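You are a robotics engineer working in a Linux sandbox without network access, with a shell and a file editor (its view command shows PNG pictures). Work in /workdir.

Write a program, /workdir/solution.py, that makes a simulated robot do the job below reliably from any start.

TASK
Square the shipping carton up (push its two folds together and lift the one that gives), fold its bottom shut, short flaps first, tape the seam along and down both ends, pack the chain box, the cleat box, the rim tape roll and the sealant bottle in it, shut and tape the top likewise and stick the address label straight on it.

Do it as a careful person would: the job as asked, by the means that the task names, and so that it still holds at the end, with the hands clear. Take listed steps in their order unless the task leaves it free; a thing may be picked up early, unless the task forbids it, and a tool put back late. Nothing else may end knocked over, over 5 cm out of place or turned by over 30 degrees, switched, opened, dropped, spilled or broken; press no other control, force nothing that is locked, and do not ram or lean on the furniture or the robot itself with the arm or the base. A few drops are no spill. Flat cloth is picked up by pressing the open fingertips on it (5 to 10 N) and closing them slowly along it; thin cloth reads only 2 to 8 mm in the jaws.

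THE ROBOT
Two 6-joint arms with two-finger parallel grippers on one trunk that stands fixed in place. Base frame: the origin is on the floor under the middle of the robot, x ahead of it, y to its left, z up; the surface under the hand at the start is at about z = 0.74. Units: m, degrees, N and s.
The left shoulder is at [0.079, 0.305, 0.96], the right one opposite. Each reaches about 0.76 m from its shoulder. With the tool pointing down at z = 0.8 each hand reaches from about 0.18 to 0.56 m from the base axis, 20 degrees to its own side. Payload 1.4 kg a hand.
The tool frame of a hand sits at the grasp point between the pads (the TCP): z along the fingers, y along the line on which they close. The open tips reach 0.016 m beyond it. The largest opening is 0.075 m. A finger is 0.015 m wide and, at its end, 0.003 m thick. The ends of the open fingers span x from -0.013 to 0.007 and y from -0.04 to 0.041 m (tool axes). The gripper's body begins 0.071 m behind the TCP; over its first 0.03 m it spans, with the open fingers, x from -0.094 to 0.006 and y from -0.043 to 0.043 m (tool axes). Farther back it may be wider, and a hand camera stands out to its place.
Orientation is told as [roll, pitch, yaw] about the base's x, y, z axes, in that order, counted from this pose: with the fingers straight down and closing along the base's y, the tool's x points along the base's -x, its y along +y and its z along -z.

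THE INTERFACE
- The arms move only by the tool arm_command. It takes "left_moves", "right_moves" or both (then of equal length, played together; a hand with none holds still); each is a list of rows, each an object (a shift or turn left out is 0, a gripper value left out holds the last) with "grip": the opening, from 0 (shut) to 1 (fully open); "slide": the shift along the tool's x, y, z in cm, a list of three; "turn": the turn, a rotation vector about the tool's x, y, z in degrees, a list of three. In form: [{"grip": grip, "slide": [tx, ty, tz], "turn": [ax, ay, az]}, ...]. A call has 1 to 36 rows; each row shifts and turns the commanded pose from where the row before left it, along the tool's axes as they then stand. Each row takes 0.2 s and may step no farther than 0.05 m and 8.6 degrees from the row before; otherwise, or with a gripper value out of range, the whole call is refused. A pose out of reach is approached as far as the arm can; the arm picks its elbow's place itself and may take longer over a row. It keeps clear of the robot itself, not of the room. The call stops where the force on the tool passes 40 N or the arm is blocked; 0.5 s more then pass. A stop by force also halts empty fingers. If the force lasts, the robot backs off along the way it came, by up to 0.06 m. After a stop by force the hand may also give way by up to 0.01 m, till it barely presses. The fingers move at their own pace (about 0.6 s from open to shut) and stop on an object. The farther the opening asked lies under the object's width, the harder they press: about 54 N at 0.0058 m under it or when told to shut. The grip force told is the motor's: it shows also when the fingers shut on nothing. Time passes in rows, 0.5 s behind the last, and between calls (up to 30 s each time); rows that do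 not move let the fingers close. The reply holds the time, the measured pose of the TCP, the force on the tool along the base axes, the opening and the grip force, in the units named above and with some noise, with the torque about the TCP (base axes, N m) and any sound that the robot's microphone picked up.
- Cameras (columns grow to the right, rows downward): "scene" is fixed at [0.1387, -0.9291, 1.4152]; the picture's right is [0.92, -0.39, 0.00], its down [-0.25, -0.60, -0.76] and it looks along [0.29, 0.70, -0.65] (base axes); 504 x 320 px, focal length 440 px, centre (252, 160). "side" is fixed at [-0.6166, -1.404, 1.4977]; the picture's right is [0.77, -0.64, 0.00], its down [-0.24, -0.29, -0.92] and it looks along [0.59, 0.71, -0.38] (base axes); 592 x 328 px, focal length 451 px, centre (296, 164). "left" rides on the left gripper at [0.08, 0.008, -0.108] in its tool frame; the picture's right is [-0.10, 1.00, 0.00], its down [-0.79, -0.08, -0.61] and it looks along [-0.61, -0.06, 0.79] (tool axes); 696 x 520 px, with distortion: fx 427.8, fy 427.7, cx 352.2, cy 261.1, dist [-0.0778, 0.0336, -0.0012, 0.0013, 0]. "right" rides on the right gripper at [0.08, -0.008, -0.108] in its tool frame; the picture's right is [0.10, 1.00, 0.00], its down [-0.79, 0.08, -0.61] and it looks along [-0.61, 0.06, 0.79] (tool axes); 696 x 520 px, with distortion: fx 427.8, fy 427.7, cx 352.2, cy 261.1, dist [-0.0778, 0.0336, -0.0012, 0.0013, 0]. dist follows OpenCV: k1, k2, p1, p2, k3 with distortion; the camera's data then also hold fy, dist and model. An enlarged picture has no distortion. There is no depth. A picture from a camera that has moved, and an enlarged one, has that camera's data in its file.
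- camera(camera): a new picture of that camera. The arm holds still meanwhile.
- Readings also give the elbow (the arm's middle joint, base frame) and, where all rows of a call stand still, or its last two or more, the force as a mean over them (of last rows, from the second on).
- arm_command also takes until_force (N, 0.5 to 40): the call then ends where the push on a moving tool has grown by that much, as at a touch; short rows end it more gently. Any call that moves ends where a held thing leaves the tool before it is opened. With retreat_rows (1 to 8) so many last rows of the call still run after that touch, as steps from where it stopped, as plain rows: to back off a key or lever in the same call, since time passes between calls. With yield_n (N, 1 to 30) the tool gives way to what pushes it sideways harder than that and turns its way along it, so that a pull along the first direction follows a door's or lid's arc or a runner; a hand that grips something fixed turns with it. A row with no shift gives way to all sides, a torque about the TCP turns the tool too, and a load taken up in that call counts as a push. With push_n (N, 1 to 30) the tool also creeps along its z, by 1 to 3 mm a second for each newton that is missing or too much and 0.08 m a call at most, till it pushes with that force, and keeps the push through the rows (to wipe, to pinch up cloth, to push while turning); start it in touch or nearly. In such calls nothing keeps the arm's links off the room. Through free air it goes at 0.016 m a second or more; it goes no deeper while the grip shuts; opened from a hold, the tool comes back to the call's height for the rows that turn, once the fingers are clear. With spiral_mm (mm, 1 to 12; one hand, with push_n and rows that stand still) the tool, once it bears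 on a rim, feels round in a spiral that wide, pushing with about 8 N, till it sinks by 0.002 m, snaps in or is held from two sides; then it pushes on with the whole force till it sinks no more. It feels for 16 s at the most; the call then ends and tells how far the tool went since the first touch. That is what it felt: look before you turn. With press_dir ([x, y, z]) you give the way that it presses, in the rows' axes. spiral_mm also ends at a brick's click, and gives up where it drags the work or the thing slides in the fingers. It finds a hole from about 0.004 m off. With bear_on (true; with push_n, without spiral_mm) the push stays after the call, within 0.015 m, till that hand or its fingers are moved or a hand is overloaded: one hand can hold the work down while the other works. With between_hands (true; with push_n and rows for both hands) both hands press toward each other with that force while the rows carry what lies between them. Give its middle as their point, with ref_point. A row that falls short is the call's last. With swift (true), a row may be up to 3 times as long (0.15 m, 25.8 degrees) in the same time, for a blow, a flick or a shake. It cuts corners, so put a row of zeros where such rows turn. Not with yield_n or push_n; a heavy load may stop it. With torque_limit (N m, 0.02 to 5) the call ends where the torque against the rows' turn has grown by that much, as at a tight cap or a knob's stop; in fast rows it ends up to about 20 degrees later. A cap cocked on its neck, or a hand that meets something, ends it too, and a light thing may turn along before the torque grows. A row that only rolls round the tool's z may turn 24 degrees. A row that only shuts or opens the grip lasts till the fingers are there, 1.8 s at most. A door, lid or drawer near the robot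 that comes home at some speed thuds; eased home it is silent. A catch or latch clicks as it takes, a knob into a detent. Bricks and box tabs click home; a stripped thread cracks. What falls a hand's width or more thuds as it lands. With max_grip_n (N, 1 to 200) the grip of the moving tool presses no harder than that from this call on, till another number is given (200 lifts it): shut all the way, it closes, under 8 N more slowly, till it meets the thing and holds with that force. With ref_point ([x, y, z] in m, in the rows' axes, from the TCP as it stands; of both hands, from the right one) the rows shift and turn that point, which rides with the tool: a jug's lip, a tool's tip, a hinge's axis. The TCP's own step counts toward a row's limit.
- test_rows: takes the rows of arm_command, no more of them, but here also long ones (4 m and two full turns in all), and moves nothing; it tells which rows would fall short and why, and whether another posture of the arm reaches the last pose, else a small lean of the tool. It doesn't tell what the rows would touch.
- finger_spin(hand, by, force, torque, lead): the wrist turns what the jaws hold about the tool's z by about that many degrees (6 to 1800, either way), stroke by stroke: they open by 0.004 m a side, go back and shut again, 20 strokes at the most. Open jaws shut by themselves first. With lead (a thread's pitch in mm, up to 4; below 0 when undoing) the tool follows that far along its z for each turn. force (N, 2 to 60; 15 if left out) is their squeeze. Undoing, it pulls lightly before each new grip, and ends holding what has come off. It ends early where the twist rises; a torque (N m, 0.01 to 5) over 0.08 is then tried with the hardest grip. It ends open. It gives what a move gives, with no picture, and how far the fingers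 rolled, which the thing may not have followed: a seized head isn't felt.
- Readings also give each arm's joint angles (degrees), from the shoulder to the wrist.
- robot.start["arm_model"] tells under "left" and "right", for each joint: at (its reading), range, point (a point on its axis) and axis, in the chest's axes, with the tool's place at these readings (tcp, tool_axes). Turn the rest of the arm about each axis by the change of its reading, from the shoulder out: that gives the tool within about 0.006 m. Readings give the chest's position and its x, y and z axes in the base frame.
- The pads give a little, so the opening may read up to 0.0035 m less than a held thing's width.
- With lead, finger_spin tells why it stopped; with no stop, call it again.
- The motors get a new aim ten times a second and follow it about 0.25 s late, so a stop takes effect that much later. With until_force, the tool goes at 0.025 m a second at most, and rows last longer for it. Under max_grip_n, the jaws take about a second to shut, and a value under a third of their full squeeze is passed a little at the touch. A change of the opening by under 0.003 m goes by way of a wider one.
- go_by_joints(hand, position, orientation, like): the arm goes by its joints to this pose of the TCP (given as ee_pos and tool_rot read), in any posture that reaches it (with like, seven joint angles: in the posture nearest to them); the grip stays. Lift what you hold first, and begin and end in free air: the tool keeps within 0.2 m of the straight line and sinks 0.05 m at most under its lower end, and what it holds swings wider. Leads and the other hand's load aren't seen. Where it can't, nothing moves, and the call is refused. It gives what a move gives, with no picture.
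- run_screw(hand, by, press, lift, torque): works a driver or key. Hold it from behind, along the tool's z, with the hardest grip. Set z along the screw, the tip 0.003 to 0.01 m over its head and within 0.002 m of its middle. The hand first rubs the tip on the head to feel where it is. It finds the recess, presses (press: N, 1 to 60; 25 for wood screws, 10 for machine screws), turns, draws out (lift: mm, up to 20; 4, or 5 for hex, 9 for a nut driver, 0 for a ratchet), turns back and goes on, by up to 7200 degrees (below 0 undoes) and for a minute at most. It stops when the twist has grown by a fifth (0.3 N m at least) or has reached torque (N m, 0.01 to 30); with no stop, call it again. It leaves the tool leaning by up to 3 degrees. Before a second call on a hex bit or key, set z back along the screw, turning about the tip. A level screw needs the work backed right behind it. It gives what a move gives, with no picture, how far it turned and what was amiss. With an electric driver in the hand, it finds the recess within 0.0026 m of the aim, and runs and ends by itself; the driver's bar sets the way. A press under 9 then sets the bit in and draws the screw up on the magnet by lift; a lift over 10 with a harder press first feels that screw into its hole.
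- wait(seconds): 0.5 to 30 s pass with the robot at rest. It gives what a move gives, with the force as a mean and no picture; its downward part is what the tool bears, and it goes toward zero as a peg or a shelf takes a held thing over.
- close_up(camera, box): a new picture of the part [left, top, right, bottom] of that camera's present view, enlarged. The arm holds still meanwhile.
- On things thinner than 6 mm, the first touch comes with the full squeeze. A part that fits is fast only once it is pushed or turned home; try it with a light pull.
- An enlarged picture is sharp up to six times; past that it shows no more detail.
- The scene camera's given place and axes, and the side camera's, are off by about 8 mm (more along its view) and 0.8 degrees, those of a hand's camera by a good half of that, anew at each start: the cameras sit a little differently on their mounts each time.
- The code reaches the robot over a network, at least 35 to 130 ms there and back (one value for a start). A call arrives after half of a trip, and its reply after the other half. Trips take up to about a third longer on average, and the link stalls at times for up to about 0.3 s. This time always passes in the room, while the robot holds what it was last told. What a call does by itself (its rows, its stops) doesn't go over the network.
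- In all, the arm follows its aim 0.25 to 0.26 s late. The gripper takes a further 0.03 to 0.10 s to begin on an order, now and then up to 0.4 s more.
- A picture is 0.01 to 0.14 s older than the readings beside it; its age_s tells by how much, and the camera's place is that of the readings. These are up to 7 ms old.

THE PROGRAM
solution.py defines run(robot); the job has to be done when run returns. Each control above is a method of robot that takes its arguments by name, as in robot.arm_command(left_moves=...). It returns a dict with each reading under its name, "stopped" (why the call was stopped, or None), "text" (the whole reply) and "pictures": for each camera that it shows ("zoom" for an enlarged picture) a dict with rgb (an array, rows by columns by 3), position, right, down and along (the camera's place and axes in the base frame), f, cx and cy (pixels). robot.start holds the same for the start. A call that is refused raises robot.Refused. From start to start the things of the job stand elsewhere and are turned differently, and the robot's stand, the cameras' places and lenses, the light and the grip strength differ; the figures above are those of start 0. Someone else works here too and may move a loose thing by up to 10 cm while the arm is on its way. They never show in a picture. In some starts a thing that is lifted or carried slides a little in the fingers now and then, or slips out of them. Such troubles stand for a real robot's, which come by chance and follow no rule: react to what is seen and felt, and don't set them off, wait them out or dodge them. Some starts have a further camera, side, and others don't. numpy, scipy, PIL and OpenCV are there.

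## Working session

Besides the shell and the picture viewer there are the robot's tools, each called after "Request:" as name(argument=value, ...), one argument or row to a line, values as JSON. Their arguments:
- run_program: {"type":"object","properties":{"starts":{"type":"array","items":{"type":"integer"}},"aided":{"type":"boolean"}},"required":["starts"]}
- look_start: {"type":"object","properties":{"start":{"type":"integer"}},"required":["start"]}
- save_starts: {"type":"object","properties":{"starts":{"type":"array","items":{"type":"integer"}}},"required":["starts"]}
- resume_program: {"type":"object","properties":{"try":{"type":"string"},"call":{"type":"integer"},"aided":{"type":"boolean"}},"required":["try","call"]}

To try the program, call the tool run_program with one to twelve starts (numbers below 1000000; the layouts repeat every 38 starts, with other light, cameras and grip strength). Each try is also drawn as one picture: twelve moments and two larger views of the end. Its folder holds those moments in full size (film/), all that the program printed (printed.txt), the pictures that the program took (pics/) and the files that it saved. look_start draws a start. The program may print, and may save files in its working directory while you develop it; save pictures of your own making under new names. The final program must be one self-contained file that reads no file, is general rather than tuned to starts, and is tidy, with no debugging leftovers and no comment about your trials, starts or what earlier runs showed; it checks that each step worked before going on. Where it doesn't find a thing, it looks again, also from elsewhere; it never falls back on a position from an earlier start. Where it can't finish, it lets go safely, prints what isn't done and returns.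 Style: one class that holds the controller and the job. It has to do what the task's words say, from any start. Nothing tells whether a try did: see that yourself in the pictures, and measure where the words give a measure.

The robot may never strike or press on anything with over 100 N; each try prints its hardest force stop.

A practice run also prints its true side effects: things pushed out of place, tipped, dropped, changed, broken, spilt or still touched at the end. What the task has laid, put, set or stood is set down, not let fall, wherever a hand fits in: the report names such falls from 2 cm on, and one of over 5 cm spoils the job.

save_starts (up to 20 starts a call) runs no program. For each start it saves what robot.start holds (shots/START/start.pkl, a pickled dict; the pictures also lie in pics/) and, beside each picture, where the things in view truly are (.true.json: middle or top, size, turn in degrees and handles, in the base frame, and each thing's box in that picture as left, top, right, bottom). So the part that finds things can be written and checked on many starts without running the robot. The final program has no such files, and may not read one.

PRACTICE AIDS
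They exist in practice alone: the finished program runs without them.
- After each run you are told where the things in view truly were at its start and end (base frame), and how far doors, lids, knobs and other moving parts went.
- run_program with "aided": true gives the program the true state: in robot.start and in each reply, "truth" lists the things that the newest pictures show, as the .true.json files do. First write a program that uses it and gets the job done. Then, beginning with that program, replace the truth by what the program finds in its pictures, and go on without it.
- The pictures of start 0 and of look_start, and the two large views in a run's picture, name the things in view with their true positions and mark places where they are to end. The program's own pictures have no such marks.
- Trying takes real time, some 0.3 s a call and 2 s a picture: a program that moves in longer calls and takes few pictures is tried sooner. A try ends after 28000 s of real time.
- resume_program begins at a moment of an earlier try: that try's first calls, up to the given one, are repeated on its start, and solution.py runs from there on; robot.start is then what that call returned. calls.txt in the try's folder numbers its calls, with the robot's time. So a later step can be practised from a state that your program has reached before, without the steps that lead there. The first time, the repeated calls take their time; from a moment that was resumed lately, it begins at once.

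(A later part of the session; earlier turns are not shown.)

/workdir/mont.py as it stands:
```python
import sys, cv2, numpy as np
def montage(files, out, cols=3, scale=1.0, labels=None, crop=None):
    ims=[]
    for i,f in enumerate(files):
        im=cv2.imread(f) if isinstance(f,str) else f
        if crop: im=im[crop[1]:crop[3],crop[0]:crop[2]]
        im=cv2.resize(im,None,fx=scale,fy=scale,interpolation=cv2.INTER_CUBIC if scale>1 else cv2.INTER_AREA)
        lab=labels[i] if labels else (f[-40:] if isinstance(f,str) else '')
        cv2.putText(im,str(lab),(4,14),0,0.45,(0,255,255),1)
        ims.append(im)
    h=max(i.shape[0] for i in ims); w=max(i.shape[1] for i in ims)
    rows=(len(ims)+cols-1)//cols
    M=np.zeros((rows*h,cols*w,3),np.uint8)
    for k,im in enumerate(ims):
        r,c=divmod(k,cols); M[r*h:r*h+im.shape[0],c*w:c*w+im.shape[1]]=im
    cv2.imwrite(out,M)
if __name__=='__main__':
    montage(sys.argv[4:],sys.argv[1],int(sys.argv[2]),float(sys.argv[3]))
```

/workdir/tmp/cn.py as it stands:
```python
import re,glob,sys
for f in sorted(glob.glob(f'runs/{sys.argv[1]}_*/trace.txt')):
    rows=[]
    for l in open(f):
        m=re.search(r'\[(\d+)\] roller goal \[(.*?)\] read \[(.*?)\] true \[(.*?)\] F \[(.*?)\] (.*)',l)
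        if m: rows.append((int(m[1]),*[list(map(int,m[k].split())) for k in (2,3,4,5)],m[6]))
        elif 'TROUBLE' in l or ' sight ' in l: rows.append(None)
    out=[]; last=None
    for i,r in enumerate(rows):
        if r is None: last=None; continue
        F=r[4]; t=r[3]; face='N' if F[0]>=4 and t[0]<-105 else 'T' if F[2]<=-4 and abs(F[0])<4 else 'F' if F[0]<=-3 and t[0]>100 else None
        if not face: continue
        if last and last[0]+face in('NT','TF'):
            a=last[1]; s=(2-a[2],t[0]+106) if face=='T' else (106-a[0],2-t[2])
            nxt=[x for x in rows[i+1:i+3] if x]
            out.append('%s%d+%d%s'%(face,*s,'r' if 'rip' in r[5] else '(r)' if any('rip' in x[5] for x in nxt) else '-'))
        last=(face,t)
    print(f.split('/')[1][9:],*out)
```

Request:
resume_program(
  try="074_start43",
  call=339,
  aided=true,
)

```text
start 43: the program ran to its end; ended at 1169 s after 195 calls; force stops 0; side effects: none; picture: runs/076_start43/film.png
truly, at the start (base frame, m): shipping carton middle [0.394, -0.129, 0.742], turned -114.0 degrees; chain box middle [0.323, 0.235, 0.754], turned -5.0 degrees; shipping carton inside top [0.351, -0.11, 0.818], turned -114.0 degrees; cleat box middle [0.383, 0.074, 0.753], turned -21.0 degrees; rim tape roll middle [0.506, 0.028, 0.753], turned -94.0 degrees; sealant bottle middle [0.287, 0.109, 0.777], turned 4.0 degrees; address label middle [0.524, 0.183, 0.815], turned -114.0 degrees; shipping carton left bottom flap middle [0.326, -0.066, 0.748], turned to 0.0 degrees (shut 90.0, open 0.0); shipping carton front bottom flap middle [0.311, -0.092, 0.742], turned to 0.0 degrees (shut 90.0, open 0.0); shipping carton left wall middle [0.406, -0.102, 0.748], turned to 2.0 degrees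 (shut 90.0, open 0.0); pad pin middle [0.365, 0.399, 0.766], turned 14.0 degrees; shipping carton back bottom flap middle [0.25, -0.229, 0.751], turned to 0.0 degrees (shut 90.0, open 0.0); shipping carton back wall middle [0.333, -0.266, 0.751], turned to 178.0 degrees (shut 90.0, open 0.0); transport wedge middle [0.435, 0.394, 0.779], turned -90.0 degrees; shipping carton right bottom flap middle [0.241, -0.258, 0.744], turned to -0.0 degrees (shut 90.0, open 0.0); pin board middle [0.4, 0.395, 0.754], turned -90.0 degrees
truly, at the end (base frame, m): shipping carton middle [0.345, -0.22, 0.869], turned -40.0 degrees; chain box middle [0.323, 0.235, 0.754], turned -5.0 degrees; shipping carton inside top [0.395, -0.161, 0.916], turned -40.0 degrees; cleat box middle [0.396, 0.122, 0.753], turned -30.0 degrees; rim tape roll middle [0.234, 0.022, 0.753], turned -124.0 degrees; sealant bottle middle [0.277, 0.124, 0.777], turned 36.0 degrees; address label middle [0.524, 0.183, 0.815], turned -114.0 degrees; pad board middle [0.4, 0.665, 0.752], turned -90.0 degrees; red tape gun middle [0.41, -0.523, 0.769], turned 14.0 degrees
truly, parts that move: shipping carton left bottom flap turns from 90 (shut) to 0 (open) degrees: 0 at the start, 0 to 154.5 on the way, 93.3 at the end; shipping carton front bottom flap turns from 90 (shut) to 0 (open) degrees: 0 at the start, -1.5 to 90.5 on the way, 90.4 at the end; shipping carton left wall turns from 90 (shut) to 0 (open) degrees: 2 at the start, 2 to 135 on the way, 88 at the end; shipping carton back bottom flap turns from 90 (shut) to 0 (open) degrees: 0 at the start, -20.8 to 90.4 on the way, 90.4 at the end; shipping carton back wall turns from 90 (shut) to 0 (open) degrees: 178 at the start, 45 to 178 on the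 way, 92 at the end; shipping carton right bottom flap turns from 90 (shut) to 0 (open) degrees: -0 at the start, -0 to 153.9 on the way, 92.8 at the end; shipping carton left top flap turns from 90 (shut) to 0 (open) degrees: 0 at the start, 0 to 1.5 on the way, 1.1 at the end; shipping carton right wall turns from 90 (shut) to 0 (open) degrees: 2 at the start, 2 to 135 on the way, 88 at the end
```

```bash
cd /workdir; cut -c1-200 runs/076_start43/log.txt; python3 tmp/cn.py 076; grep roller runs/076_start43/trace.txt | cut -c1-120 | head -70
```

```text
resumed 694.5 694.9
== 6 tape the bottom [call 339, t 695, real 0, cpu 1]
   [345] found carton 4v 0.85/492 u0.3 [390 -153 738] 135 [1 2 92 92 53 53] err [3 2 -3] -1.3
   [351] found tape gun 3v 0.97/247 u0.3 [408 -529 769] 10  err [0 1 0] -0.3
   take right tape gun [346, -557, 753] open 75 worth 5.7
   [354] glance tape gun 1v 1.00/97 u0.7 [408 -531 769] 10  err [0 -1 0] -0.2
   [369] sight match 0.85 seen [-6, 43] off [6, -1] edge -8 slit 0.19 at 0
   put right tape gun [347, -557, 753]
   [426] found carton 4v 0.79/489 u0.3 [393 -158 739] 137 [1 0 92 92 90 91] err [2 2 -2] -0.8
   tape [24 24 24 23 22 22 21 19 17 15 13  0 19 18  0  0] [3 3 3 3 3 3 3 3 3 3 2 1 1 1 0 0]
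   [441] found carton 4v 0.70/652 u0.4 [393 -158 739] 138 [1 -1 92 92 89 87] err [3 3 -2] -0.2
   [447] found tape gun 3v 0.97/285 u0.3 [409 -525 770] 14  err [1 -1 1] 0.1
   take right tape gun [349, -557, 753] open 75 worth 5.6
   [449] glance tape gun 1v 1.00/97 u0.6 [408 -525 770] 14  err [0 -1 1] -0.3
   [465] sight match 0.80 seen [2, 39] off [-2, 0] edge -5 slit 0.01 at 0
   put right tape gun [347, -557, 753]
   [518] found carton 4v 0.80/470 u0.5 [397 -165 739] 139 [1 3 92 92 90 88] err [1 1 -2] -0.6
   tape [23 23 24 23 23 23 21 23 22 22 26 26 20 19 26 26] [3 3 3 3 3 3 3 3 3 3 2 2 1 1 1 1]
   [531] found tape gun 3v 0.97/249 u0.3 [410 -526 769] 13  err [1 1 0] -0.6
        bB=90 fB=90 lB=93 rB=93 fT=1 rT=-0 rW=88 ([345, -220, 869], -40.0, 90)
== end call 531
The carton is packed, taped and labelled.
finished t 1169 real 534 cpu 16 mem 127
43 T7+10r F0+20(r) T7+12r F5+13(r)
   [366] sight_roller:1606 |r [474 -238 965] e[4 0 4] a1 F[0 0 0] w22
   [367] sight_roller:1607 |r [468 -239 961] e[-2 -1 0] a0 F[0 0 -1] w22
   [368] sight_roller:1607 |r [470 -238 962] e[0 0 1] a0 F[0 0 -1] w22
   [369] roller goal [-117 0 40] read [-117 0 41] true [-117 -12 42] F [0 0 -1] 
   [370] roller goal [-144 6 -45] read [-146 6 -45] true [-146 -3 -44] F [0 0 0] 
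   [371] roller goal [-124 6 -45] read [-129 8 -42] true [-128 -3 -41] F [0 0 0] 
   [372] roller goal [-120 5 -47] read [-123 7 -45] true [-124 -3 -44] F [0 0 0] 
   [373] roller goal [-115 5 -47] read [-120 4 -44] true [-119 -6 -45] F [5 1 -1] 
   [374] roller goal [-120 6 -29] read [-119 2 -30] true [-119 -8 -30] F [5 1 -1]  rip
   [375] roller goal [-119 8 -10] read [-119 3 -10] true [-119 -8 -10] F [5 1 -1]  rip
   [376] roller goal [-119 10 -4] read [-119 5 -5] true [-119 -5 -5] F [5 1 0] 
   [377] roller goal [-124 11 -3] read [-126 11 1] true [-125 2 2] F [0 1 -1] 
   [378] roller goal [-126 8 16] read [-127 8 21] true [-126 -1 21] F [0 1 -1] 
   [379] roller goal [-90 7 13] read [-93 9 17] true [-94 -2 17] F [0 0 -1] 
   [380] roller goal [-89 5 8] read [-95 11 16] true [-96 -1 15] F [0 0 -5]  rip
   [381] roller goal [-87 3 12] read [-95 7 17] true [-93 -3 15] F [0 0 -7] 
   [382] roller goal [-75 2 17] read [-86 2 17] true [-86 -9 14] F [1 -1 -6] 
   [383] roller goal [-52 5 17] read [-66 1 17] true [-65 -10 14] F [1 0 -6]  rip rip
   [384] roller goal [-29 8 17] read [-42 4 17] true [-40 -8 14] F [1 0 -6]  rip
   [389] roller goal [12 10 17] read [2 3 17] true [1 -8 14] F [1 0 -7]  rip rip
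   [390] roller goal [46 12 17] read [34 2 16] true [34 -9 13] F [1 0 -6]  rip rip
   [391] roller goal [81 14 16] read [71 6 14] true [70 -5 14] F [1 0 -6]  rip rip
   [392] roller goal [112 15 14] read [105 10 14] true [105 -1 12] F [1 -1 -6]  rip rip
   [393] roller goal [110 12 14] read [105 10 15] true [104 -1 14] F [1 -1 -6] 
   [394] roller goal [108 10 14] read [106 9 15] true [106 -2 13] F [0 0 -7] 
   [395] roller goal [105 8 14] read [106 8 15] true [106 -3 13] F [0 0 -7] 
   [396] roller goal [103 7 19] read [102 6 19] true [102 -5 19] F [-1 1 0] 
   [397] roller goal [125 8 21] read [124 7 23] true [124 -4 22] F [0 0 -1] 
   [398] roller goal [124 7 -15] read [124 8 -9] true [125 -3 -11] F [-1 1 -2] 
   [399] roller goal [123 6 -18] read [122 7 -13] true [122 -4 -14] F [0 0 -1] 
   [400] roller goal [118 5 -18] read [122 9 -16] true [123 -2 -18] F [-3 0 -1] 
   [401] roller goal [118 4 -17] read [114 3 -14] true [115 -10 -15] F [-5 0 0]  rip
   [402] roller goal [114 6 -26] read [115 7 -20] true [114 -5 -22] F [-7 2 -2]  rip
   [403] roller goal [115 6 -48] read [115 8 -41] true [114 -3 -43] F [-6 1 -2]  rip
   [404] roller goal [115 5 -57] read [115 9 -49] true [115 -3 -51] F [-5 -1 -1] 
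   [405] roller goal [115 3 -57] read [115 9 -50] true [117 -3 -53] F [-5 0 -2]  snap
   [406] roller goal [156 0 -40] read [157 2 -36] true [159 -8 -40] F [0 1 -1] 
   [461] sight_roller:1606 |r [480 -237 966] e[-1 -2 5] a0 F[1 0 -1] w22
   [462] sight_roller:1607 |r [483 -237 966] e[3 -1 5] a1 F[1 1 -2] w22
   [463] sight_roller:1607 |r [480 -235 959] e[0 1 -2] a0 F[1 0 -2] w22
   [464] sight_roller:1607 |r [480 -236 960] e[-1 0 -1] a0 F[1 0 -1] w22
   [465] roller goal [-117 0 40] read [-116 0 39] true [-115 -5 39] F [0 1 -1] 
   [466] roller goal [-144 -2 -44] read [-139 -3 -40] true [-139 -7 -39] F [-1 1 -2] 
   [467] roller goal [-124 -2 -44] read [-127 -1 -40] true [-127 -7 -39] F [0 0 0] 
   [468] roller goal [-122 -2 -46] read [-124 -2 -43] true [-124 -6 -42] F [0 0 0] 
   [469] roller goal [-116 -2 -47] read [-122 -3 -42] true [-122 -7 -42] F [4 1 -2] 
   [470] roller goal [-122 -1 -30] read [-121 -6 -30] true [-121 -10 -30] F [4 1 -1]  rip
   [471] roller goal [-121 1 -10] read [-121 -6 -9] true [-120 -9 -9] F [5 1 -2]  rip
   [472] roller goal [-121 4 -4] read [-121 -4 -5] true [-120 -9 -5] F [5 1 -1] 
   [473] roller goal [-126 5 -3] read [-126 3 1] true [-126 -1 2] F [0 1 -1] 
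   [474] roller goal [-128 2 17] read [-129 3 22] true [-128 -1 23] F [0 1 -1] 
   [475] roller goal [-93 -1 14] read [-96 -1 20] true [-96 -5 20] F [0 1 -1] 
   [476] roller goal [-91 -1 8] read [-95 -1 16] true [-94 -5 15] F [0 1 -5]  rip
   [477] roller goal [-90 -2 13] read [-96 -2 17] true [-95 -6 15] F [0 0 -7] 
   [478] roller goal [-78 -1 17] read [-89 -3 16] true [-87 -9 15] F [1 0 -6] 
   [479] roller goal [-55 -1 16] read [-64 -5 16] true [-64 -10 15] F [0 0 -7]  rip
   [480] roller goal [-33 1 16] read [-45 -4 17] true [-43 -9 14] F [1 0 -7]  rip
   [485] roller goal [8 2 17] read [1 -5 17] true [2 -10 14] F [0 1 -7]  rip rip
   [486] roller goal [41 4 17] read [34 -6 16] true [33 -12 14] F [0 1 -8]  rip rip
   [487] roller goal [74 7 16] read [67 -2 14] true [68 -8 13] F [0 0 -6]  rip rip
   [488] roller goal [107 7 14] read [102 2 14] true [101 -4 14] F [0 1 -7]  rip rip
   [489] roller goal [106 5 19] read [108 6 19] true [109 0 18] F [-1 1 -1] 
   [490] roller goal [124 0 20] read [125 2 24] true [127 -4 24] F [-1 0 -1] 
   [491] roller goal [121 -2 -16] read [123 -2 -11] true [124 -7 -11] F [-3 4 -3] 
   [492] roller goal [114 -2 -18] read [120 1 -15] true [121 -5 -15] F [-5 3 -2] 
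   [493] roller goal [116 -3 -17] read [120 -1 -16] true [122 -7 -17] F [-7 2 -1]  rip
   [494] roller goal [120 -3 -26] read [120 -2 -21] true [120 -8 -22] F [-6 1 -1]  rip
   [495] roller goal [120 -3 -48] read [121 -2 -42] true [120 -7 -43] F [-7 2 -2]  rip
   [496] roller goal [121 -3 -56] read [121 -2 -50] true [120 -7 -50] F [-7 1 -2] 
   [497] roller goal [121 -3 -57] read [114 -4 -49] true [115 -10 -51] F [-7 3 -4]  snap rip snap
```

```bash
cd /workdir; cat off.py | head -60; ls runs/076_start43/pics | head -60; sed -n '902,1025p' job.py
```

```text
"""offline helpers"""
import sys,pickle,time,json,glob; sys.path.insert(0,'/workdir'); sys.path.insert(0,'/workdir/tmp')
from job import *
from lay import things
np.set_printoptions(precision=4,suppress=True,linewidth=200)
def fake(start): return Packer(SimpleNamespace(start=start))
def draw(P,view,items,scale=1,cmap=None):
    im=view.rgb[...,::-1].copy() if cmap is None else np.dstack([(colour_map(view,cmap)*255).astype(np.uint8)]*3)
    for c in cv2.findContours(255-view.free,cv2.RETR_LIST,cv2.CHAIN_APPROX_NONE)[0]: cv2.polylines(im,[c],True,(255,255,0),1)
    for name,pose in items:
        pl=P.camera_place(view); cs,parts=solids(name,pose); r=render(view.free.shape,pixels(view,pl,cs),cs,parts,pl[0])
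        for c in cv2.findContours((r==2).astype(np.uint8),cv2.RETR_LIST,cv2.CHAIN_APPROX_NONE)[0]: cv2.polylines(im,[c],True,(255,0,255),1)
        for p in P.sight(name,pose,view,.004,P.obstacles(name)).at: cv2.circle(im,tuple(np.round(p).astype(int)),1,(0,255,0),-1)
    return cv2.resize(im,None,fx=scale,fy=scale,interpolation=cv2.INTER_AREA)
def sheet(ims,cols,out='/workdir/tmp/m.png'):
    h=max(i.shape[0] for i in ims); w=max(i.shape[1] for i in ims); S=np.zeros((h*-(-len(ims)//cols),w*cols,3),np.uint8)
    for k,i in enumerate(ims): S[k//cols*h:k//cols*h+i.shape[0],k%cols*w:k%cols*w+i.shape[1]]=i
    cv2.imwrite(out,S)
def loads(path):
    out=[]
    with open(path,'rb') as f:
        while True:
            try: out.append(pickle.load(f))
            except EOFError: return out
class Rec:
    """a run's finds and views, offline"""
    def __init__(s,run):
        s.d=f'/workdir/runs/{run}'; s.finds=loads(s.d+'/finds.pkl'); s.metas=loads(s.d+'/views.pkl'); st=int(run.split('start')[1])
        try: s.start=pickle.load(open(s.d+'/start.pkl','rb'))
        except FileNotFoundError: s.start=pickle.load(open(f'/workdir/shots/{st}/start.pkl','rb'))
        s.P=fake(s.start); files=sorted(glob.glob(f'{s.d}/pics/*.png'),key=lambda f:int(f.split('/')[-1].split('_')[0])); files=[f for f in files if '/000_' not in f]
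        s.metas=[m for k,m in enumerate(s.metas) if sum(o[0]==m[0] for o in s.metas)==1]; s.files=files
    def view(s,n,cam):
        P=s.P
        if n==0: P.reading=s.start; return P.view_of(cam,s.start['pictures'][cam])
        k=[k for k,m in enumerate(s.metas) if m[0]==n and m[1]==cam][0]; _,_,meta,P.reading=s.metas[k]
        f=sorted(glob.glob(f'{s.d}/pics/*.png'),key=lambda f:int(f.split('/')[-1].split('_')[0]))[k-len(s.metas)]
        return P.view_of(cam,dict(meta,rgb=cv2.imread(f)[...,::-1].copy()))
    def pick(s,name=None,n=None,k=0):
        f=[f for f in s.finds if name in(None,f['name']) and n in(None,f['n'])][k]; P=s.P
        P.errors=dict(f['errors']); P.mount=dict(f['mount']); P.things={k:v.copy() for k,v in f['things'].items()}; P.fixtures=f['fixtures']
        f['v']=[s.view(*v) for v in f['views']]
        return f
def crop(P,view,name,pose,size=220,cmap=None,pad=1.5,lines=True):
    pl=P.camera_place(view); cs,parts=solids(name,pose); sp=pixels(view,pl,cs); H,W=view.free.shape
    c=(sp.max(0)+sp.min(0))/2; half=max(np.ptp(sp,axis=0).max()/2*pad,12)
    if not(0<c[0]<W and 0<c[1]<H): return None
    k=size/2/half; M=np.array([[k,0,size/2-k*c[0]],[0,k,size/2-k*c[1]]])
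    src=view.rgb[...,::-1].copy() if cmap is None else np.dstack([(colour_map(view,cmap)*255).astype(np.uint8)]*3)
    im=cv2.warpAffine(src,M,(size,size),flags=cv2.INTER_LINEAR); T=lambda p:p@M[:,:2].T+M[:,2]
    if lines:
        r=render((size,size),T(sp),cs,parts,pl[0])
        for q in cv2.findContours((r==2).astype(np.uint8),cv2.RETR_LIST,cv2.CHAIN_APPROX_NONE)[0]: cv2.polylines(im,[q],True,(255,0,255),1)
        s=P.sight(name,pose,view,.004,P.obstacles(name))
        for p in (T(s.at) if len(s.at) else []): cv2.circle(im,tuple(np.round(p).astype(int)),1,(0,255,0),-1)
        cv2.putText(im,'%d/%d'%(len(s.at),s.visible),(2,12),0,.45,(0,255,255),1)
    return im
def tpose(f,name):
    t=f['truth'][{'tape gun':'red tape gun'}.get(name,name)]; return np.r_[t['centre'],t['yaw'],0,0]
383_zoom.json
383_zoom.png
385_left.json
385_left.png
387_right.json
387_right.png
388_zoom.json
388_zoom.png
389_zoom.json
389_zoom.png
393_right.json
393_right.png
394_zoom.json
394_zoom.png
395_zoom.json
395_zoom.png
399_right.json
399_right.png
415_left.json
415_left.png
469_left.json
469_left.png
473_right.json
473_right.png
474_zoom.json
474_zoom.png
475_zoom.json
475_zoom.png
476_zoom.json
476_zoom.png
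477_zoom.json
477_zoom.png
480_right.json
480_right.png
484_left.json
484_left.png
486_left.json
486_left.png
488_right.json
488_right.png
489_zoom.json
489_zoom.png
490_zoom.json
490_zoom.png
495_right.json
495_right.png
496_zoom.json
496_zoom.png
497_zoom.json
497_zoom.png
499_right.json
499_right.png
515_left.json
515_left.png
566_left.json
566_left.png
569_right.json
569_right.png
570_zoom.json
570_zoom.png
    def picture(self, hand):
        return self.view_of(hand, self.call('camera', camera=hand)['pictures'][hand])

    def overviews(self, points):
        """Enlarged pictures of these points from the fixed cameras."""
        views = []
        for camera in sorted(set(self.lenses) - set(HANDS)):
            lens = self.lenses[camera]
            spots, size = pixels(lens, self.camera_place(lens), points), np.array(lens.free.shape[::-1])
            if ((spots > 0) & (spots < size)).all(1).any():
                half = size * np.clip(1.25 * max(np.ptp(spots, axis=0) / size), 0.2, 1) / 2
                middle = np.clip((spots.max(0) + spots.min(0)) / 2, half, size - half)
                box = np.r_[middle - half, middle + half].round().astype(int).tolist()
                views.append(self.view_of(camera, self.call('close_up', camera=camera, box=box)['pictures']['zoom']))
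        return views

    def peer(self, hand, points, others=(), but=None):
        """Pictures these points from a place that is clear of everything and unlike those of the other views."""
        lens, body, other = self.lenses[hand], self.body(hand, SPAN), self.other_arm(hand)
        boxes, screens, middle = self.obstacles(), self.obstacles(but), (points.max(0) + points.min(0)) / 2
        now, taken = self.solve(hand, *self.goal[hand][:2])[0], [view.joints for view in others if view.camera == hand]
        near, options = 0.17 + 0.4 * np.linalg.norm(np.ptp(points, axis=0)), []
        for slant, bearing, roll, tilt, distance in self.random.uniform([0, 0, 0, 8, near], [60, 360, 360, 22, near + 0.15], (1500, 5)):
            ray = heading(bearing) * sin(slant) - Z * cos(slant)
            eye, camera = middle - ray * distance, frame(ray, heading(roll)) @ turn(X, -tilt)
            axes = camera @ lens.axes.T
            pose = eye + axes @ (self.point[hand] - lens.position), axes
            q, margin = self.solve(hand, *pose)
            if margin > 10:
                shown = (sample(lens.free, pixels(lens, (eye, camera), points)[None]) > 0).mean()
                novelty = min([70, *(np.linalg.norm((q - old) * SWAY ** 0.5) for old in taken)])
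                options.append((shown + 0.008 * novelty - 0.0015 * np.linalg.norm((q - now) * SWAY), q, pose, eye))
        best = None, -np.inf
        for worth, q, pose, eye in sorted(options, key=lambda option: -option[0]):
            if worth > best[1] and self.room(hand, q, body, boxes, other) > 0.045:
                worth -= hidden(points + Z * 0.005, eye, screens).mean() + (ball_gap(np.linspace([*middle, 0.03], [*eye, 0], 12), other) < 0)
                best = max(best, (pose, worth), key=lambda option: option[1])
        if best[0] is None:
            return []
        self.travel(hand, *best[0], grip=1)
        return [self.picture(hand)]

    def find(self, name, views, guesses, reach=0.12, swing=180):
        """Looks for a thing in these views, around the guesses at its pose, and notes where it is; tells whether it was found."""
        best = None
        for rank, guess in enumerate(guesses):
            doubt = doubt_of(name, guess)
            if name == 'card':
                searched = self.search_card(guess, views, reach)
            else:
                searched = self.search(name, guess, views, reach, range(-swing, swing + 1, 6) if doubt[3] else [0])
                searched = self.search(name, searched, views, 0.04, range(-6, 7, 3) if doubt[3] else [0])
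            for start in [guess, searched] + ([searched + np.r_[NONE, 180, 0, 0]] if name.endswith('box') else []):
                fit = self.refine(name, start, doubt, views)
                fit.worth = fit.share - (fit.unsure > 0.003) - bool(rank) * (0.1 if name in GOODS else 0.02)
                best = fit if best is None or fit.worth > best.worth else best
            if best.share > 0.85 and name != 'carton':
                break
        if best.share < 0.55 or best.unsure > 0.003:
            return False
        self.things[name] = best.pose
        self.lost.discard(name)
        return True

    def look_for(self, name, guesses=None, swing=180):
        """Finds a thing that may have moved, from more and more places."""
        guesses, views = guesses or (postures(name, self.things[name]) if name in GOODS else [self.things[name]]), []
        points = solids(name, guesses[0])[0]
        points = points[::len(points) // 30 + 1]
        hands = ['right'] if name == 'tape gun' else HANDS if 'carton' in name else [HANDS[bool(guesses[0][1] < -0.1)]]
        for hand in set(HANDS) - set(hands):
            self.rest(hand)
        for attempt in range(4):
            around = points + (points - guesses[0][:3]) * [1, 1, 0] * attempt * 0.04 / np.abs(points - guesses[0][:3]).max()
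            for hand in hands:
                views += self.peer(hand, around, views, name)
            if attempt % 2 == 0:
                views += self.overviews(around)
            if views and self.find(name, views, guesses, 0.12 + 0.1 * attempt, swing):
                return self.things[name]
        raise Trouble(f'the {name} is not to be found')

    def shows_inside(self, name):
        """Whether one of the goods shows in the open carton, from one of a few places."""
        top, seam = self.carton
        floor = top + block((-0.07, 0, 0.07), (-0.04, 0, 0.04), [0.04 - WALL]) @ turn(Z, seam).T
        rim, views = top + block((-LONG, LONG), (-SHORT, SHORT), [0]) @ turn(Z, seam).T, []
        for _ in range(3):
            views += self.peer('right', floor, views)
            for view in views[-1:]:
                place, window = self.camera_place(view), np.zeros_like(view.free)
                paint(window, pixels(view, place, rim), 1)
                shown = (colour_map(view, SHAPES[name][0]) > 0.6) & (window * view.free > 0)
                if shown.sum() * (np.linalg.norm(place[0] - floor.mean(0)) / view.focal[0]) ** 2 > 0.00015:
                    return True
        return False

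    def find_lost(self):
        """Finds what has left the hands, on the table or else in the carton, where it counts as packed."""
        for name in sorted(self.lost):
            near = name in GOODS and 'carton' in self.things and np.linalg.norm((self.things[name] - self.things['carton'][:6])[:2]) < 0.18
            if near and self.shows_inside(name):
                del self.things[name]
                self.lost.discard(name)
            else:
                self.look_for(name)

    def glance(self, name, hand):
        """Finds a thing once more from where the hand is about to take it, and gives that as a turn and a shift of the hand."""
        before = self.things[name]
        fit = self.refine(name, before, doubt_of(name, before) / 4, [self.picture(hand)])
        if fit.share < 0.5 and fit.visible > 15:
            raise Trouble(f'the {name} is not where it was')
        after = self.things[name] = fit.pose
        turned = turn(Z, after[3] - before[3])
        return lambda point, axes: (np.r_[after[:2], before[2]] + turned @ (point - before[:3]), turned @ axes)

    def check_unmoved(self, name):
        """Makes sure that the carton is still there, now that the hands have come."""
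        pose = self.things[name]
        fit = self.refine(name, pose, doubt_of(name, pose) / 3, [self.picture(hand) for hand in HANDS] + self.overviews(solids(name, pose)[0]))
        if fit.share < 0.4 or np.linalg.norm(fit.pose[:2] - pose[:2]) > 0.008:
            raise Trouble(f'the {name} is not where it was')
```

```bash
cd /workdir; ls runs/076_start43/pics/*.png | tr '\n' ' ' | sed 's/runs.076_start43.pics.//g'; cd runs/076_start43/pics; python3 /workdir/mont.py /workdir/tmp/m.png 3 0.75 474_zoom.png 475_zoom.png 476_zoom.png 477_zoom.png 480_right.png 484_left.png
```

```text
383_zoom.png 385_left.png 387_right.png 388_zoom.png 389_zoom.png 393_right.png 394_zoom.png 395_zoom.png 399_right.png 415_left.png 469_left.png 473_right.png 474_zoom.png 475_zoom.png 476_zoom.png 477_zoom.png 480_right.png 484_left.png 486_left.png 488_right.png 489_zoom.png 490_zoom.png 495_right.png 496_zoom.png 497_zoom.png 499_right.png 515_left.png 566_left.png 569_right.png 570_zoom.png 571_zoom.png 572_zoom.png 573_zoom.png 576_right.png 579_left.png 582_right.png 583_zoom.png 584_zoom.png 
```

View /workdir/tmp/m.png

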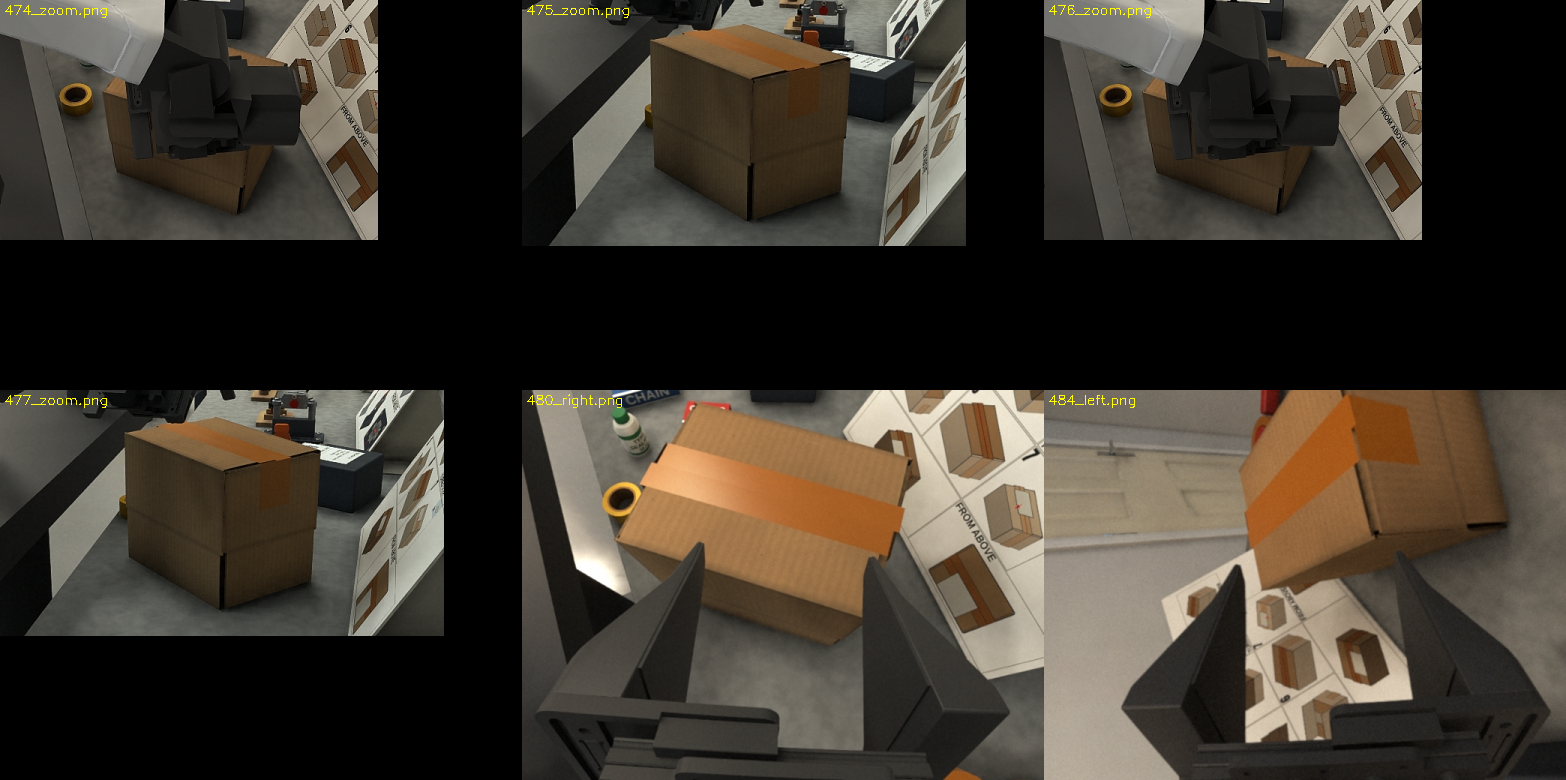

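```bash
cd /workdir; sed -n '1104,1392p' job.py
```

```text
        return self.things['carton']

    @staticmethod
    def at_fold(hand, flat, lean, angle=2, back=0., up=0., forked=False):
        """Pose of a hand's leading fingertip at its fold; or on the upper wall, where the fold lies between the open jaws."""
        along = heading(flat[3])
        if hand == 'left':
            at = Z * 0.003 - along * LONG
        else:
            at = Z * (0.004 + GABLE * sin(angle)) + along * (LONG + GABLE * cos(angle))
            lean = lean[0], np.interp(angle, (25, 80), (lean[1], -24))
        axes = tool(flat[3] + 90, *lean, 180 + 20 * SIDE[hand])
        if forked:
            ahead, above = -axes[:, 1] @ along, axes[2, 1]
            slope = max(angle, azimuth([above, ahead]))
            at = at + Z * BOARD - along * FORK * (ahead + above * cos(slope) / sin(slope))
        return np.r_[flat[:2], TABLE] + at - along * back * SIDE[hand] + Z * up, axes

    def face_fold(self, hand, flat, lean, forked=False):
        """Makes the leading corner the working point, and gives the jaws' opening. At the flat carton, the right hand's
        other finger is a prop on the table that holds this corner at the height of the upper layer."""
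        opening = 0 if hand == 'left' else FORK if forked else UPPER_LAYER / self.at_fold(hand, flat, lean)[1][2, 1] - 0.006
        self.work_with(hand, CORNER * [1, -SIDE[hand], 1] + Y * opening / 2)
        return opening

    def fold_leans(self, flat, boxes):
        """How well the hands can push at the folds, and how they lean for it."""
        def worth(hand, lean):
            body = hand_balls(self.face_fold(hand, flat, lean))
            poses = [self.at_fold(hand, flat, lean, angle, 0.008, 0.002 * (hand == 'right'))
                     for angle in ((2,) if hand == 'left' else (flat[6], 80, 145))]
            trail = np.degrees(self.levers(hand, self.solve(hand, *poses[0])[0])[0] @ heading(flat[3]) * 18 / STIFFNESS)
            return (min(self.fit(hand, poses, body, boxes), 8) - 2 * max(np.abs(trail).max() - TRAIL + 1, 0)
                    - abs(lean[0] - 15) / 25 - abs(abs(lean[1]) - 38) / 15)

        best = {}
        for hand, sideways in (('left', (26, 32, 38)), ('right', range(-50, -20, 5))):
            best[hand] = max((worth(hand, lean), lean) for lean in itertools.product(range(0, 46, 5), sideways))
            self.work_with(hand, TIP)
        return min(value for value, _ in best.values()), {hand: lean for hand, (_, lean) in best.items()}

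    def best_shift(self, flat):
        """How far the flat carton is to be slid to the right so that the hands and the opening walls have room."""
        boxes, best = self.obstacles('flat carton', *GOODS), (-np.inf, 0)
        wall = block(np.linspace(0.03, GABLE, 9), np.linspace(-0.125, 0.125, 13), [0])
        swept = np.vstack([wall @ [unit(Z - X), Y, Z] - X * LONG, wall + X * LONG + Z * 0.01]) @ axes_of(flat).T
        for by in (0, -0.03, 0.03, -0.06, 0.06, -0.09, 0.09):
            shifted = flat + np.r_[heading(flat[3]) * by, np.zeros(4)]
            room = 1000 * box_gaps(np.insert(shifted[:3] + swept, 3, 0, axis=1), boxes).min()
            if min(room, 4) - 30 * abs(by) > best[0]:
                best = max(best, (min(room, 4, self.fold_leans(shifted, boxes)[0]) - 30 * abs(by), by))
        return best[1]

    def nudge(self, flat, by):
        """Slides the flat carton to the right, or to the left, with one fingertip."""
        def way(aside, sideways, lean):
            start = flat[:3] + axes_of(flat) @ [-LONG - 0.003 if by > 0 else LONG + GABLE + 0.003, aside, 0.003]
            return [(start + along * shift + Z * up, tool(flat[3] + 90, lean, -sideways * SIDE[hand], 180))
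                    for shift, up in ((-ahead, 0.03), (-ahead, 0), (by, 0), (by - ahead, 0.03))]

        hand, along, ahead, boxes = HANDS[by < 0], heading(flat[3]), math.copysign(0.006, by), self.obstacles('flat carton')
        self.rest(HANDS[hand == 'left'])
        self.work_with(hand, CORNER * [1, 0, 1])
        poses = max(itertools.starmap(way, itertools.product((0, -0.02, -0.04), (0, 10, 20), (15, 5, 25, 35, 45))),
                    key=lambda poses: min(self.fit(hand, poses, hand_balls(0), boxes), 5))
        self.travel(hand, *poses[0], grip=0)
        self.go(hand, *poses[1], step=0.008)
        self.settle(hand)
        self.move({hand: [(*pose, self.goal[hand][2]) for pose in poses[2:]]}, step=0.008)
        self.work_with(hand, TIP)
        self.things['flat carton'] = flat + np.r_[along * by, np.zeros(4)]

    def open_up(self, flat):
        """Pushes the folds together till the right one rises, and leads it on so far that the walls spring back square.
        A fold that has risen before is caught between the fingertips."""
        def tip(hand, angle=2, force=NONE, back=0., up=0.):
            return *self.at_fold(hand, flat, leans[hand], angle, back + backs[hand], up + ups[hand], forked and hand == 'right'), force

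        def push(angle, share=1., step=0.008, down=0.):
            way = unit(along * (2 * LONG + GABLE * cos(angle)) + Z * GABLE * sin(angle))
            force = share * (blend(PUSHES, angle)[0] + min(self.failures, 2) * (angle < 20))
            self.move({'left': [tip('left', angle, along * force * (way @ along) - Z * (3 + force / 5))],
                       'right': [tip('right', angle, -Z * down - way * force)]}, step=step)
            return np.linalg.norm(self.pose('right')[0] - self.pose('left')[0])

        def rise(hand):
            return self.pose(hand)[0][2] - self.goal[hand][0][2]

        along, first, forked = heading(flat[3]), min(flat[6], 85), flat[6] > 7
        leans, backs, ups = self.fold_leans(flat, self.obstacles('flat carton'))[1], dict.fromkeys(HANDS, 0.), dict.fromkeys(HANDS, 0.)
        self.rest('right')
        for hand in HANDS:
            opening = self.face_fold(hand, flat, leans[hand], forked) + (hand == 'right') * (0, 0, 0.002, -0.002)[self.failures % 4]
            self.travel(hand, *tip(hand, first, NONE, 0.01, 0.03)[:2], grip=opening / SPAN)
        self.check_unmoved('flat carton')
        self.move({'left': [tip('left', 2, NONE, 0.002, 0.008), tip('left', 2, -Z * 3, 0.002)]}, step=0.005)
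        if rise('left') > 0.008:
            raise Trouble('the left hand does not get down to its fold')
        ups['left'] = rise('left')
        if not forked:
            self.move({'right': [tip('right', 2, NONE, 0.007, 0.008), tip('right', 2, -Z * 2.5, 0.007)]}, step=0.004)
            ups['right'], backs['right'] = rise('right'), -0.004
            for share, down in ((0, 1.5), (0.1, 1.5), (0.3, 1.5), (0.6, 0), (1, 0)):
                shut = push(2, share, 0.002, down)
                for hand in HANDS:
                    backs[hand] -= 0.001 + np.clip((self.pose(hand)[0] - self.goal[hand][0]) @ along * SIDE[hand], -0.01, 0.01)
                if shut < 0.34:
                    raise Trouble('a fingertip has slipped over its fold')
            if not 0.015 < shut - [push(angle) for angle in (8, 16, 25, 36, 48)][-1] < 0.055:
                push(25, 0.5)
                push(2, 0.4)
                raise Trouble('the carton does not open')
            first = 48
        else:
            self.go('right', *tip('right', first, NONE, 0.01, -0.005), step=0.008)
            ups['right'] = -0.004
            for share in (0.3, 0.6):
                push(first, share, 0.003)
            ups['right'] = 0
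        for angle in (angle for angle in PUSHES if angle > first + 4):
            push(angle)
        self.things['flat carton'] = np.r_[flat[:6], 87]
        angle += np.clip(np.degrees((self.goal['right'][0] - self.pose('right')[0]) @ along / GABLE), -5, 12)
        ups['right'] += np.clip(self.pose('right')[0][2] - tip('right', angle)[0][2], -0.005, 0.005)
        self.move({'left': [tip('left', 2, -Z * 2)], 'right': [tip('right', angle + 2, -along * 1.5 - Z * 9)]}, step=0.008)
        self.move({'left': [tip('left', 2, NONE, 0.002, 0.003), tip('left', 2, NONE, 0.012, 0.03), tip('left', 2, NONE, 0.04, 0.11)]}, step=0.015)
        self.rest('left')
        self.move({'right': [tip('right', angle, -along - Z * force) for angle, force in ((112, 7), (122, 5), (135, 4))]}, step=0.006)
        for angle in (143, 150, 157):
            self.go('right', *tip('right', angle, -along - Z * 3), step=0.006)
            if rise('right') > 0.006:
                break
        self.call('wait', seconds=4)
        self.move({'right': [tip('right', 130, -Z * 1.2), tip('right', 100, -Z * 0.8), tip('right', 92, NONE, 0, 0.04)]}, step=0.006)
        self.work_with('right', TIP)

    def square(self):
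        for _ in range(6):
            known = self.things['flat carton']
            flat = self.look_for('flat carton', [np.r_[known[:6], angle] for angle in sorted((2, 12, 25, 45, 65, 87), key=lambda a: abs(a - known[6]))], 30)
            if flat[6] > 81:
                break
            by = self.clear()
            if by:
                self.nudge(flat, by)
            else:
                self.open_up(flat)
        else:
            raise Trouble('the carton does not stay square')
        del self.things['flat carton']
        self.things['carton'] = np.r_[flat[:3] + axes_of(flat) @ [SHORT * cos(flat[6]), WALL / 2 + FLAP, SHORT + BOARD / 2],
                                      flat[3] + 180, 0, -90, FLAP, 90 - flat[6], np.zeros(5)]
        self.former = self.things['carton'].copy()

    def stand_up(self, lying):
        """Pinches the upper flap of the lying carton and stands the carton on the spot."""
        def way(side, first):
            poses = []
            for a, b, lift, tilt, pitch in STANDING_UP:
                along = heading(bearing + (SEAM - 90 - bearing) * b)
                axes = frame(along * cos(max(pitch, first)) - Z * sin(max(pitch, first)), cross(along, Z) * side)
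                at = (start + (end - start) * a + along * (width * sin(tilt) - length * cos(tilt))
                      + Z * (lift + length * sin(tilt) + width * cos(tilt)))
                poses.append((at - (axes[:, 2] if tilt else along) * 0.048, axes))
            return [(poses[0][0] - poses[0][1][:, 2] * 0.06, poses[0][1]), *poses]

        if abs(lying[7]) > 20:
            raise Trouble('the carton is not square')
        width, length, bearing = 2 * SHORT, lying[6] + WALL, wrap(lying[3] - 90)
        start, end = np.r_[lying[:2], TABLE + 0.001] - heading(lying[3]) * SHORT * sin(lying[7]), SPOT - heading(SEAM - 90) * SHORT
        self.rest('left')
        self.work_with('right', NONE)
        poses = max((way(side, first) for first in (30, 35, 40, 45) for side in (1, -1)), key=lambda w: min(self.margin('right', w), 8))
        self.travel('right', *poses[0], grip=0.8)
        self.check_unmoved('carton')
        self.go('right', *poses[1], step=0.012)
        self.grip('right', 0)
        self.things['carton'] = np.r_[SPOT, SEAM, 0, 0, lying[6:]]
        self.move({'right': poses[2:]}, step=0.015, swing=4)
        self.grip('right', 0.45)
        self.shift('right', -self.goal['right'][1][:, 2] * 0.055)
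        self.work_with('right', TIP)

    def pinch_ends(self, stages):
        """Leads two fingertips on the carton's ends through stages (see pinch)."""
        def pinch(hand, lean, middle, seam, across, height, force, away=0.):
            out = heading(seam) * SIDE[hand]
            return (np.r_[middle[:2], TABLE + height] + heading(seam - 90) * across + out * (LONG + 0.004 + away),
                    tool(seam, *lean), -out * force)

        ways = {hand: max(([pinch(hand, lean, *stage) for stage in ((*stages[0], 0.025), *stages)] for lean in PIVOT_LEANS[hand]),
                          key=lambda way: min(self.margin(hand, way), 2)) for hand in HANDS}
        self.rest('right')
        for hand in HANDS:
            self.travel(hand, *ways[hand][0][:2], grip=0)
        self.check_unmoved('carton')
        self.move(ways, step=0.007)

    def lay_down(self):
        """Takes the carton between two fingertips, off its middle, so that it swings onto its side as it is lifted."""
        top, seam = self.carton
        self.pinch_ends([(top, seam, *stage) for stage in LAYING_DOWN])
        self.things['carton'] = np.r_[(top + heading(seam - 90) * 0.093)[:2], TABLE + SHORT + BOARD / 2, seam, 0, -90, np.zeros(7)]

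    def centre(self):
        """Takes the standing carton between two fingertips and sets it on its spot."""
        (top, seam), height = self.carton, self.things['carton'][6] + 0.075
        self.pinch_ends([*((top, seam, 0, height + up, force) for up, force in ((0, 0), (0, 6), (0.015, 6))),
                         *((SPOT, SEAM, 0, height + up, *rest) for up, *rest in ((0.015, 6), (0, 6), (0, 0), (0.01, 0, 0.03)))])
        self.things['carton'] = np.r_[SPOT, SEAM, self.things['carton'][4:]]

    def hinge(self, hand, long):
        """Middle of the hinge of this hand's long or short flap, and the way outwards there."""
        top, seam = self.carton
        out = heading(seam - 90 * long) * SIDE[hand]
        return top - Z * 0.004 * (not long) + out * (SHORT if long else LONG), out

    def on_flap(self, hand, long, angle, force=0., away=0., radius=0.057):
        """Pose and force of a fingertip on the outside of this hand's long or short flap."""
        seam = self.carton[1]
        hinge, out = self.hinge(hand, long)
        along, normal = Z * cos(angle) - out * sin(angle), out * cos(angle) + Z * sin(angle)
        aside = heading(seam - 90) * 0.005 * (not long)
        axes = tool(seam, *blend((LONG_LEANS if long else SHORT_LEANS)[hand], angle))
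        return hinge + aside + along * radius + normal * (BOARD / 2 + proud(axes, normal) + away), axes, -normal * force

    def fold(self, long, hands, last):
        """Folds flaps step by step, pushing as hard as they need. A hand without a flap backs the wall across from it."""
        flaps, backers = [9 + FLAPS.index((hand, long)) for hand in hands], set(HANDS) - set(hands)
        first, extra = min(self.things['carton'][flaps]), dict.fromkeys(hands, 0)
        self.rest('right')
        for hand in HANDS:
            angle, radius = (0, -0.012) if hand in backers else (first, 0.057)
            self.travel(hand, *self.on_flap(hand, long, angle, 0, 0.017, radius)[:2], grip=0)
        self.check_unmoved('carton')
        for angle in (first, *(angle for angle in (0, 10, 20, 29, *np.linspace(40, last, last // 14)) if angle > first + 5)):
            usual = (6.5 if long else 4.7) * min((angle - first) / 22, 1)
            for _ in range(6):
                ways = {hand: [self.on_flap(hand, long, angle, usual + extra[hand])] for hand in hands}
                for backer in backers:
                    out = self.hinge(backer, long)[1]
                    ways[backer] = [self.on_flap(backer, long, 0, max(ways[hands[0]][0][2] @ out, 0), radius=-0.012)]
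                self.move(ways, step=0.008)
                lags = []
                for hand in hands:
                    lag, missing = self.lag(hand, self.on_flap(hand, long, angle, 1)[2])
                    extra[hand] = np.clip(extra[hand] + missing, -min(usual, 2), 7 * (angle > first))
                    lags.append(lag)
                if max(lags) < 0.005 + 0.005 * (angle > (75 if long else 125)) or angle == first:
                    break
            else:
                if angle > last - 15:
                    break
                if long and angle < 30:
                    self.things['carton'][9:11] = 75
                raise Trouble('a flap does not give')
            self.things['carton'][flaps] = max(first, 0.55 * angle)
        self.call('wait', seconds=9)
        rest = self.things['carton'][flaps] = 0.6 * last
        self.move({hand: [*(self.on_flap(hand, long, rest + (last - rest) * a, usual * a) for a in (0.75, 0.5, 0.25, 0)),
                          self.on_flap(hand, long, rest - 8, away=0.01)] for hand in hands}, step=0.012)
        for backer in backers:
            self.go(backer, *self.on_flap(backer, long, 0, away=0.025, radius=0)[:2])

    def ready(self, folded=0):
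        """Sees to it that the carton stands on its spot with so many of its upper flaps folded, and gives its pose."""
        for turn_number in range(9):
            pose = self.look_at_carton()
            short, long = pose[9:11], pose[11:]
            if pose[5]:
                self.stand_up(pose)
            elif turn_number < 3 and (np.linalg.norm(pose[:2] - SPOT[:2]) > 0.04 or abs(wrap(pose[3] - SEAM)) > 10):
                self.centre()
            elif folded > 0 and min(short) < 80 and max(long) < 30:
                self.fold(False, HANDS if np.ptp(short) < 15 else [HANDS[short.argmin()]], 153)
            elif folded > 2 and min(long) < 40:
                self.fold(True, [HANDS[int(long[0] >= 40)]], 86)
            else:
                return pose
        raise Trouble('the carton does not stay as it is left')

    def turn_over(self):
        for _ in range(3):
            if not self.ready()[6]:
                return
            self.lay_down()
        raise Trouble('the carton does not turn over')

    # ---- the goods ----
```

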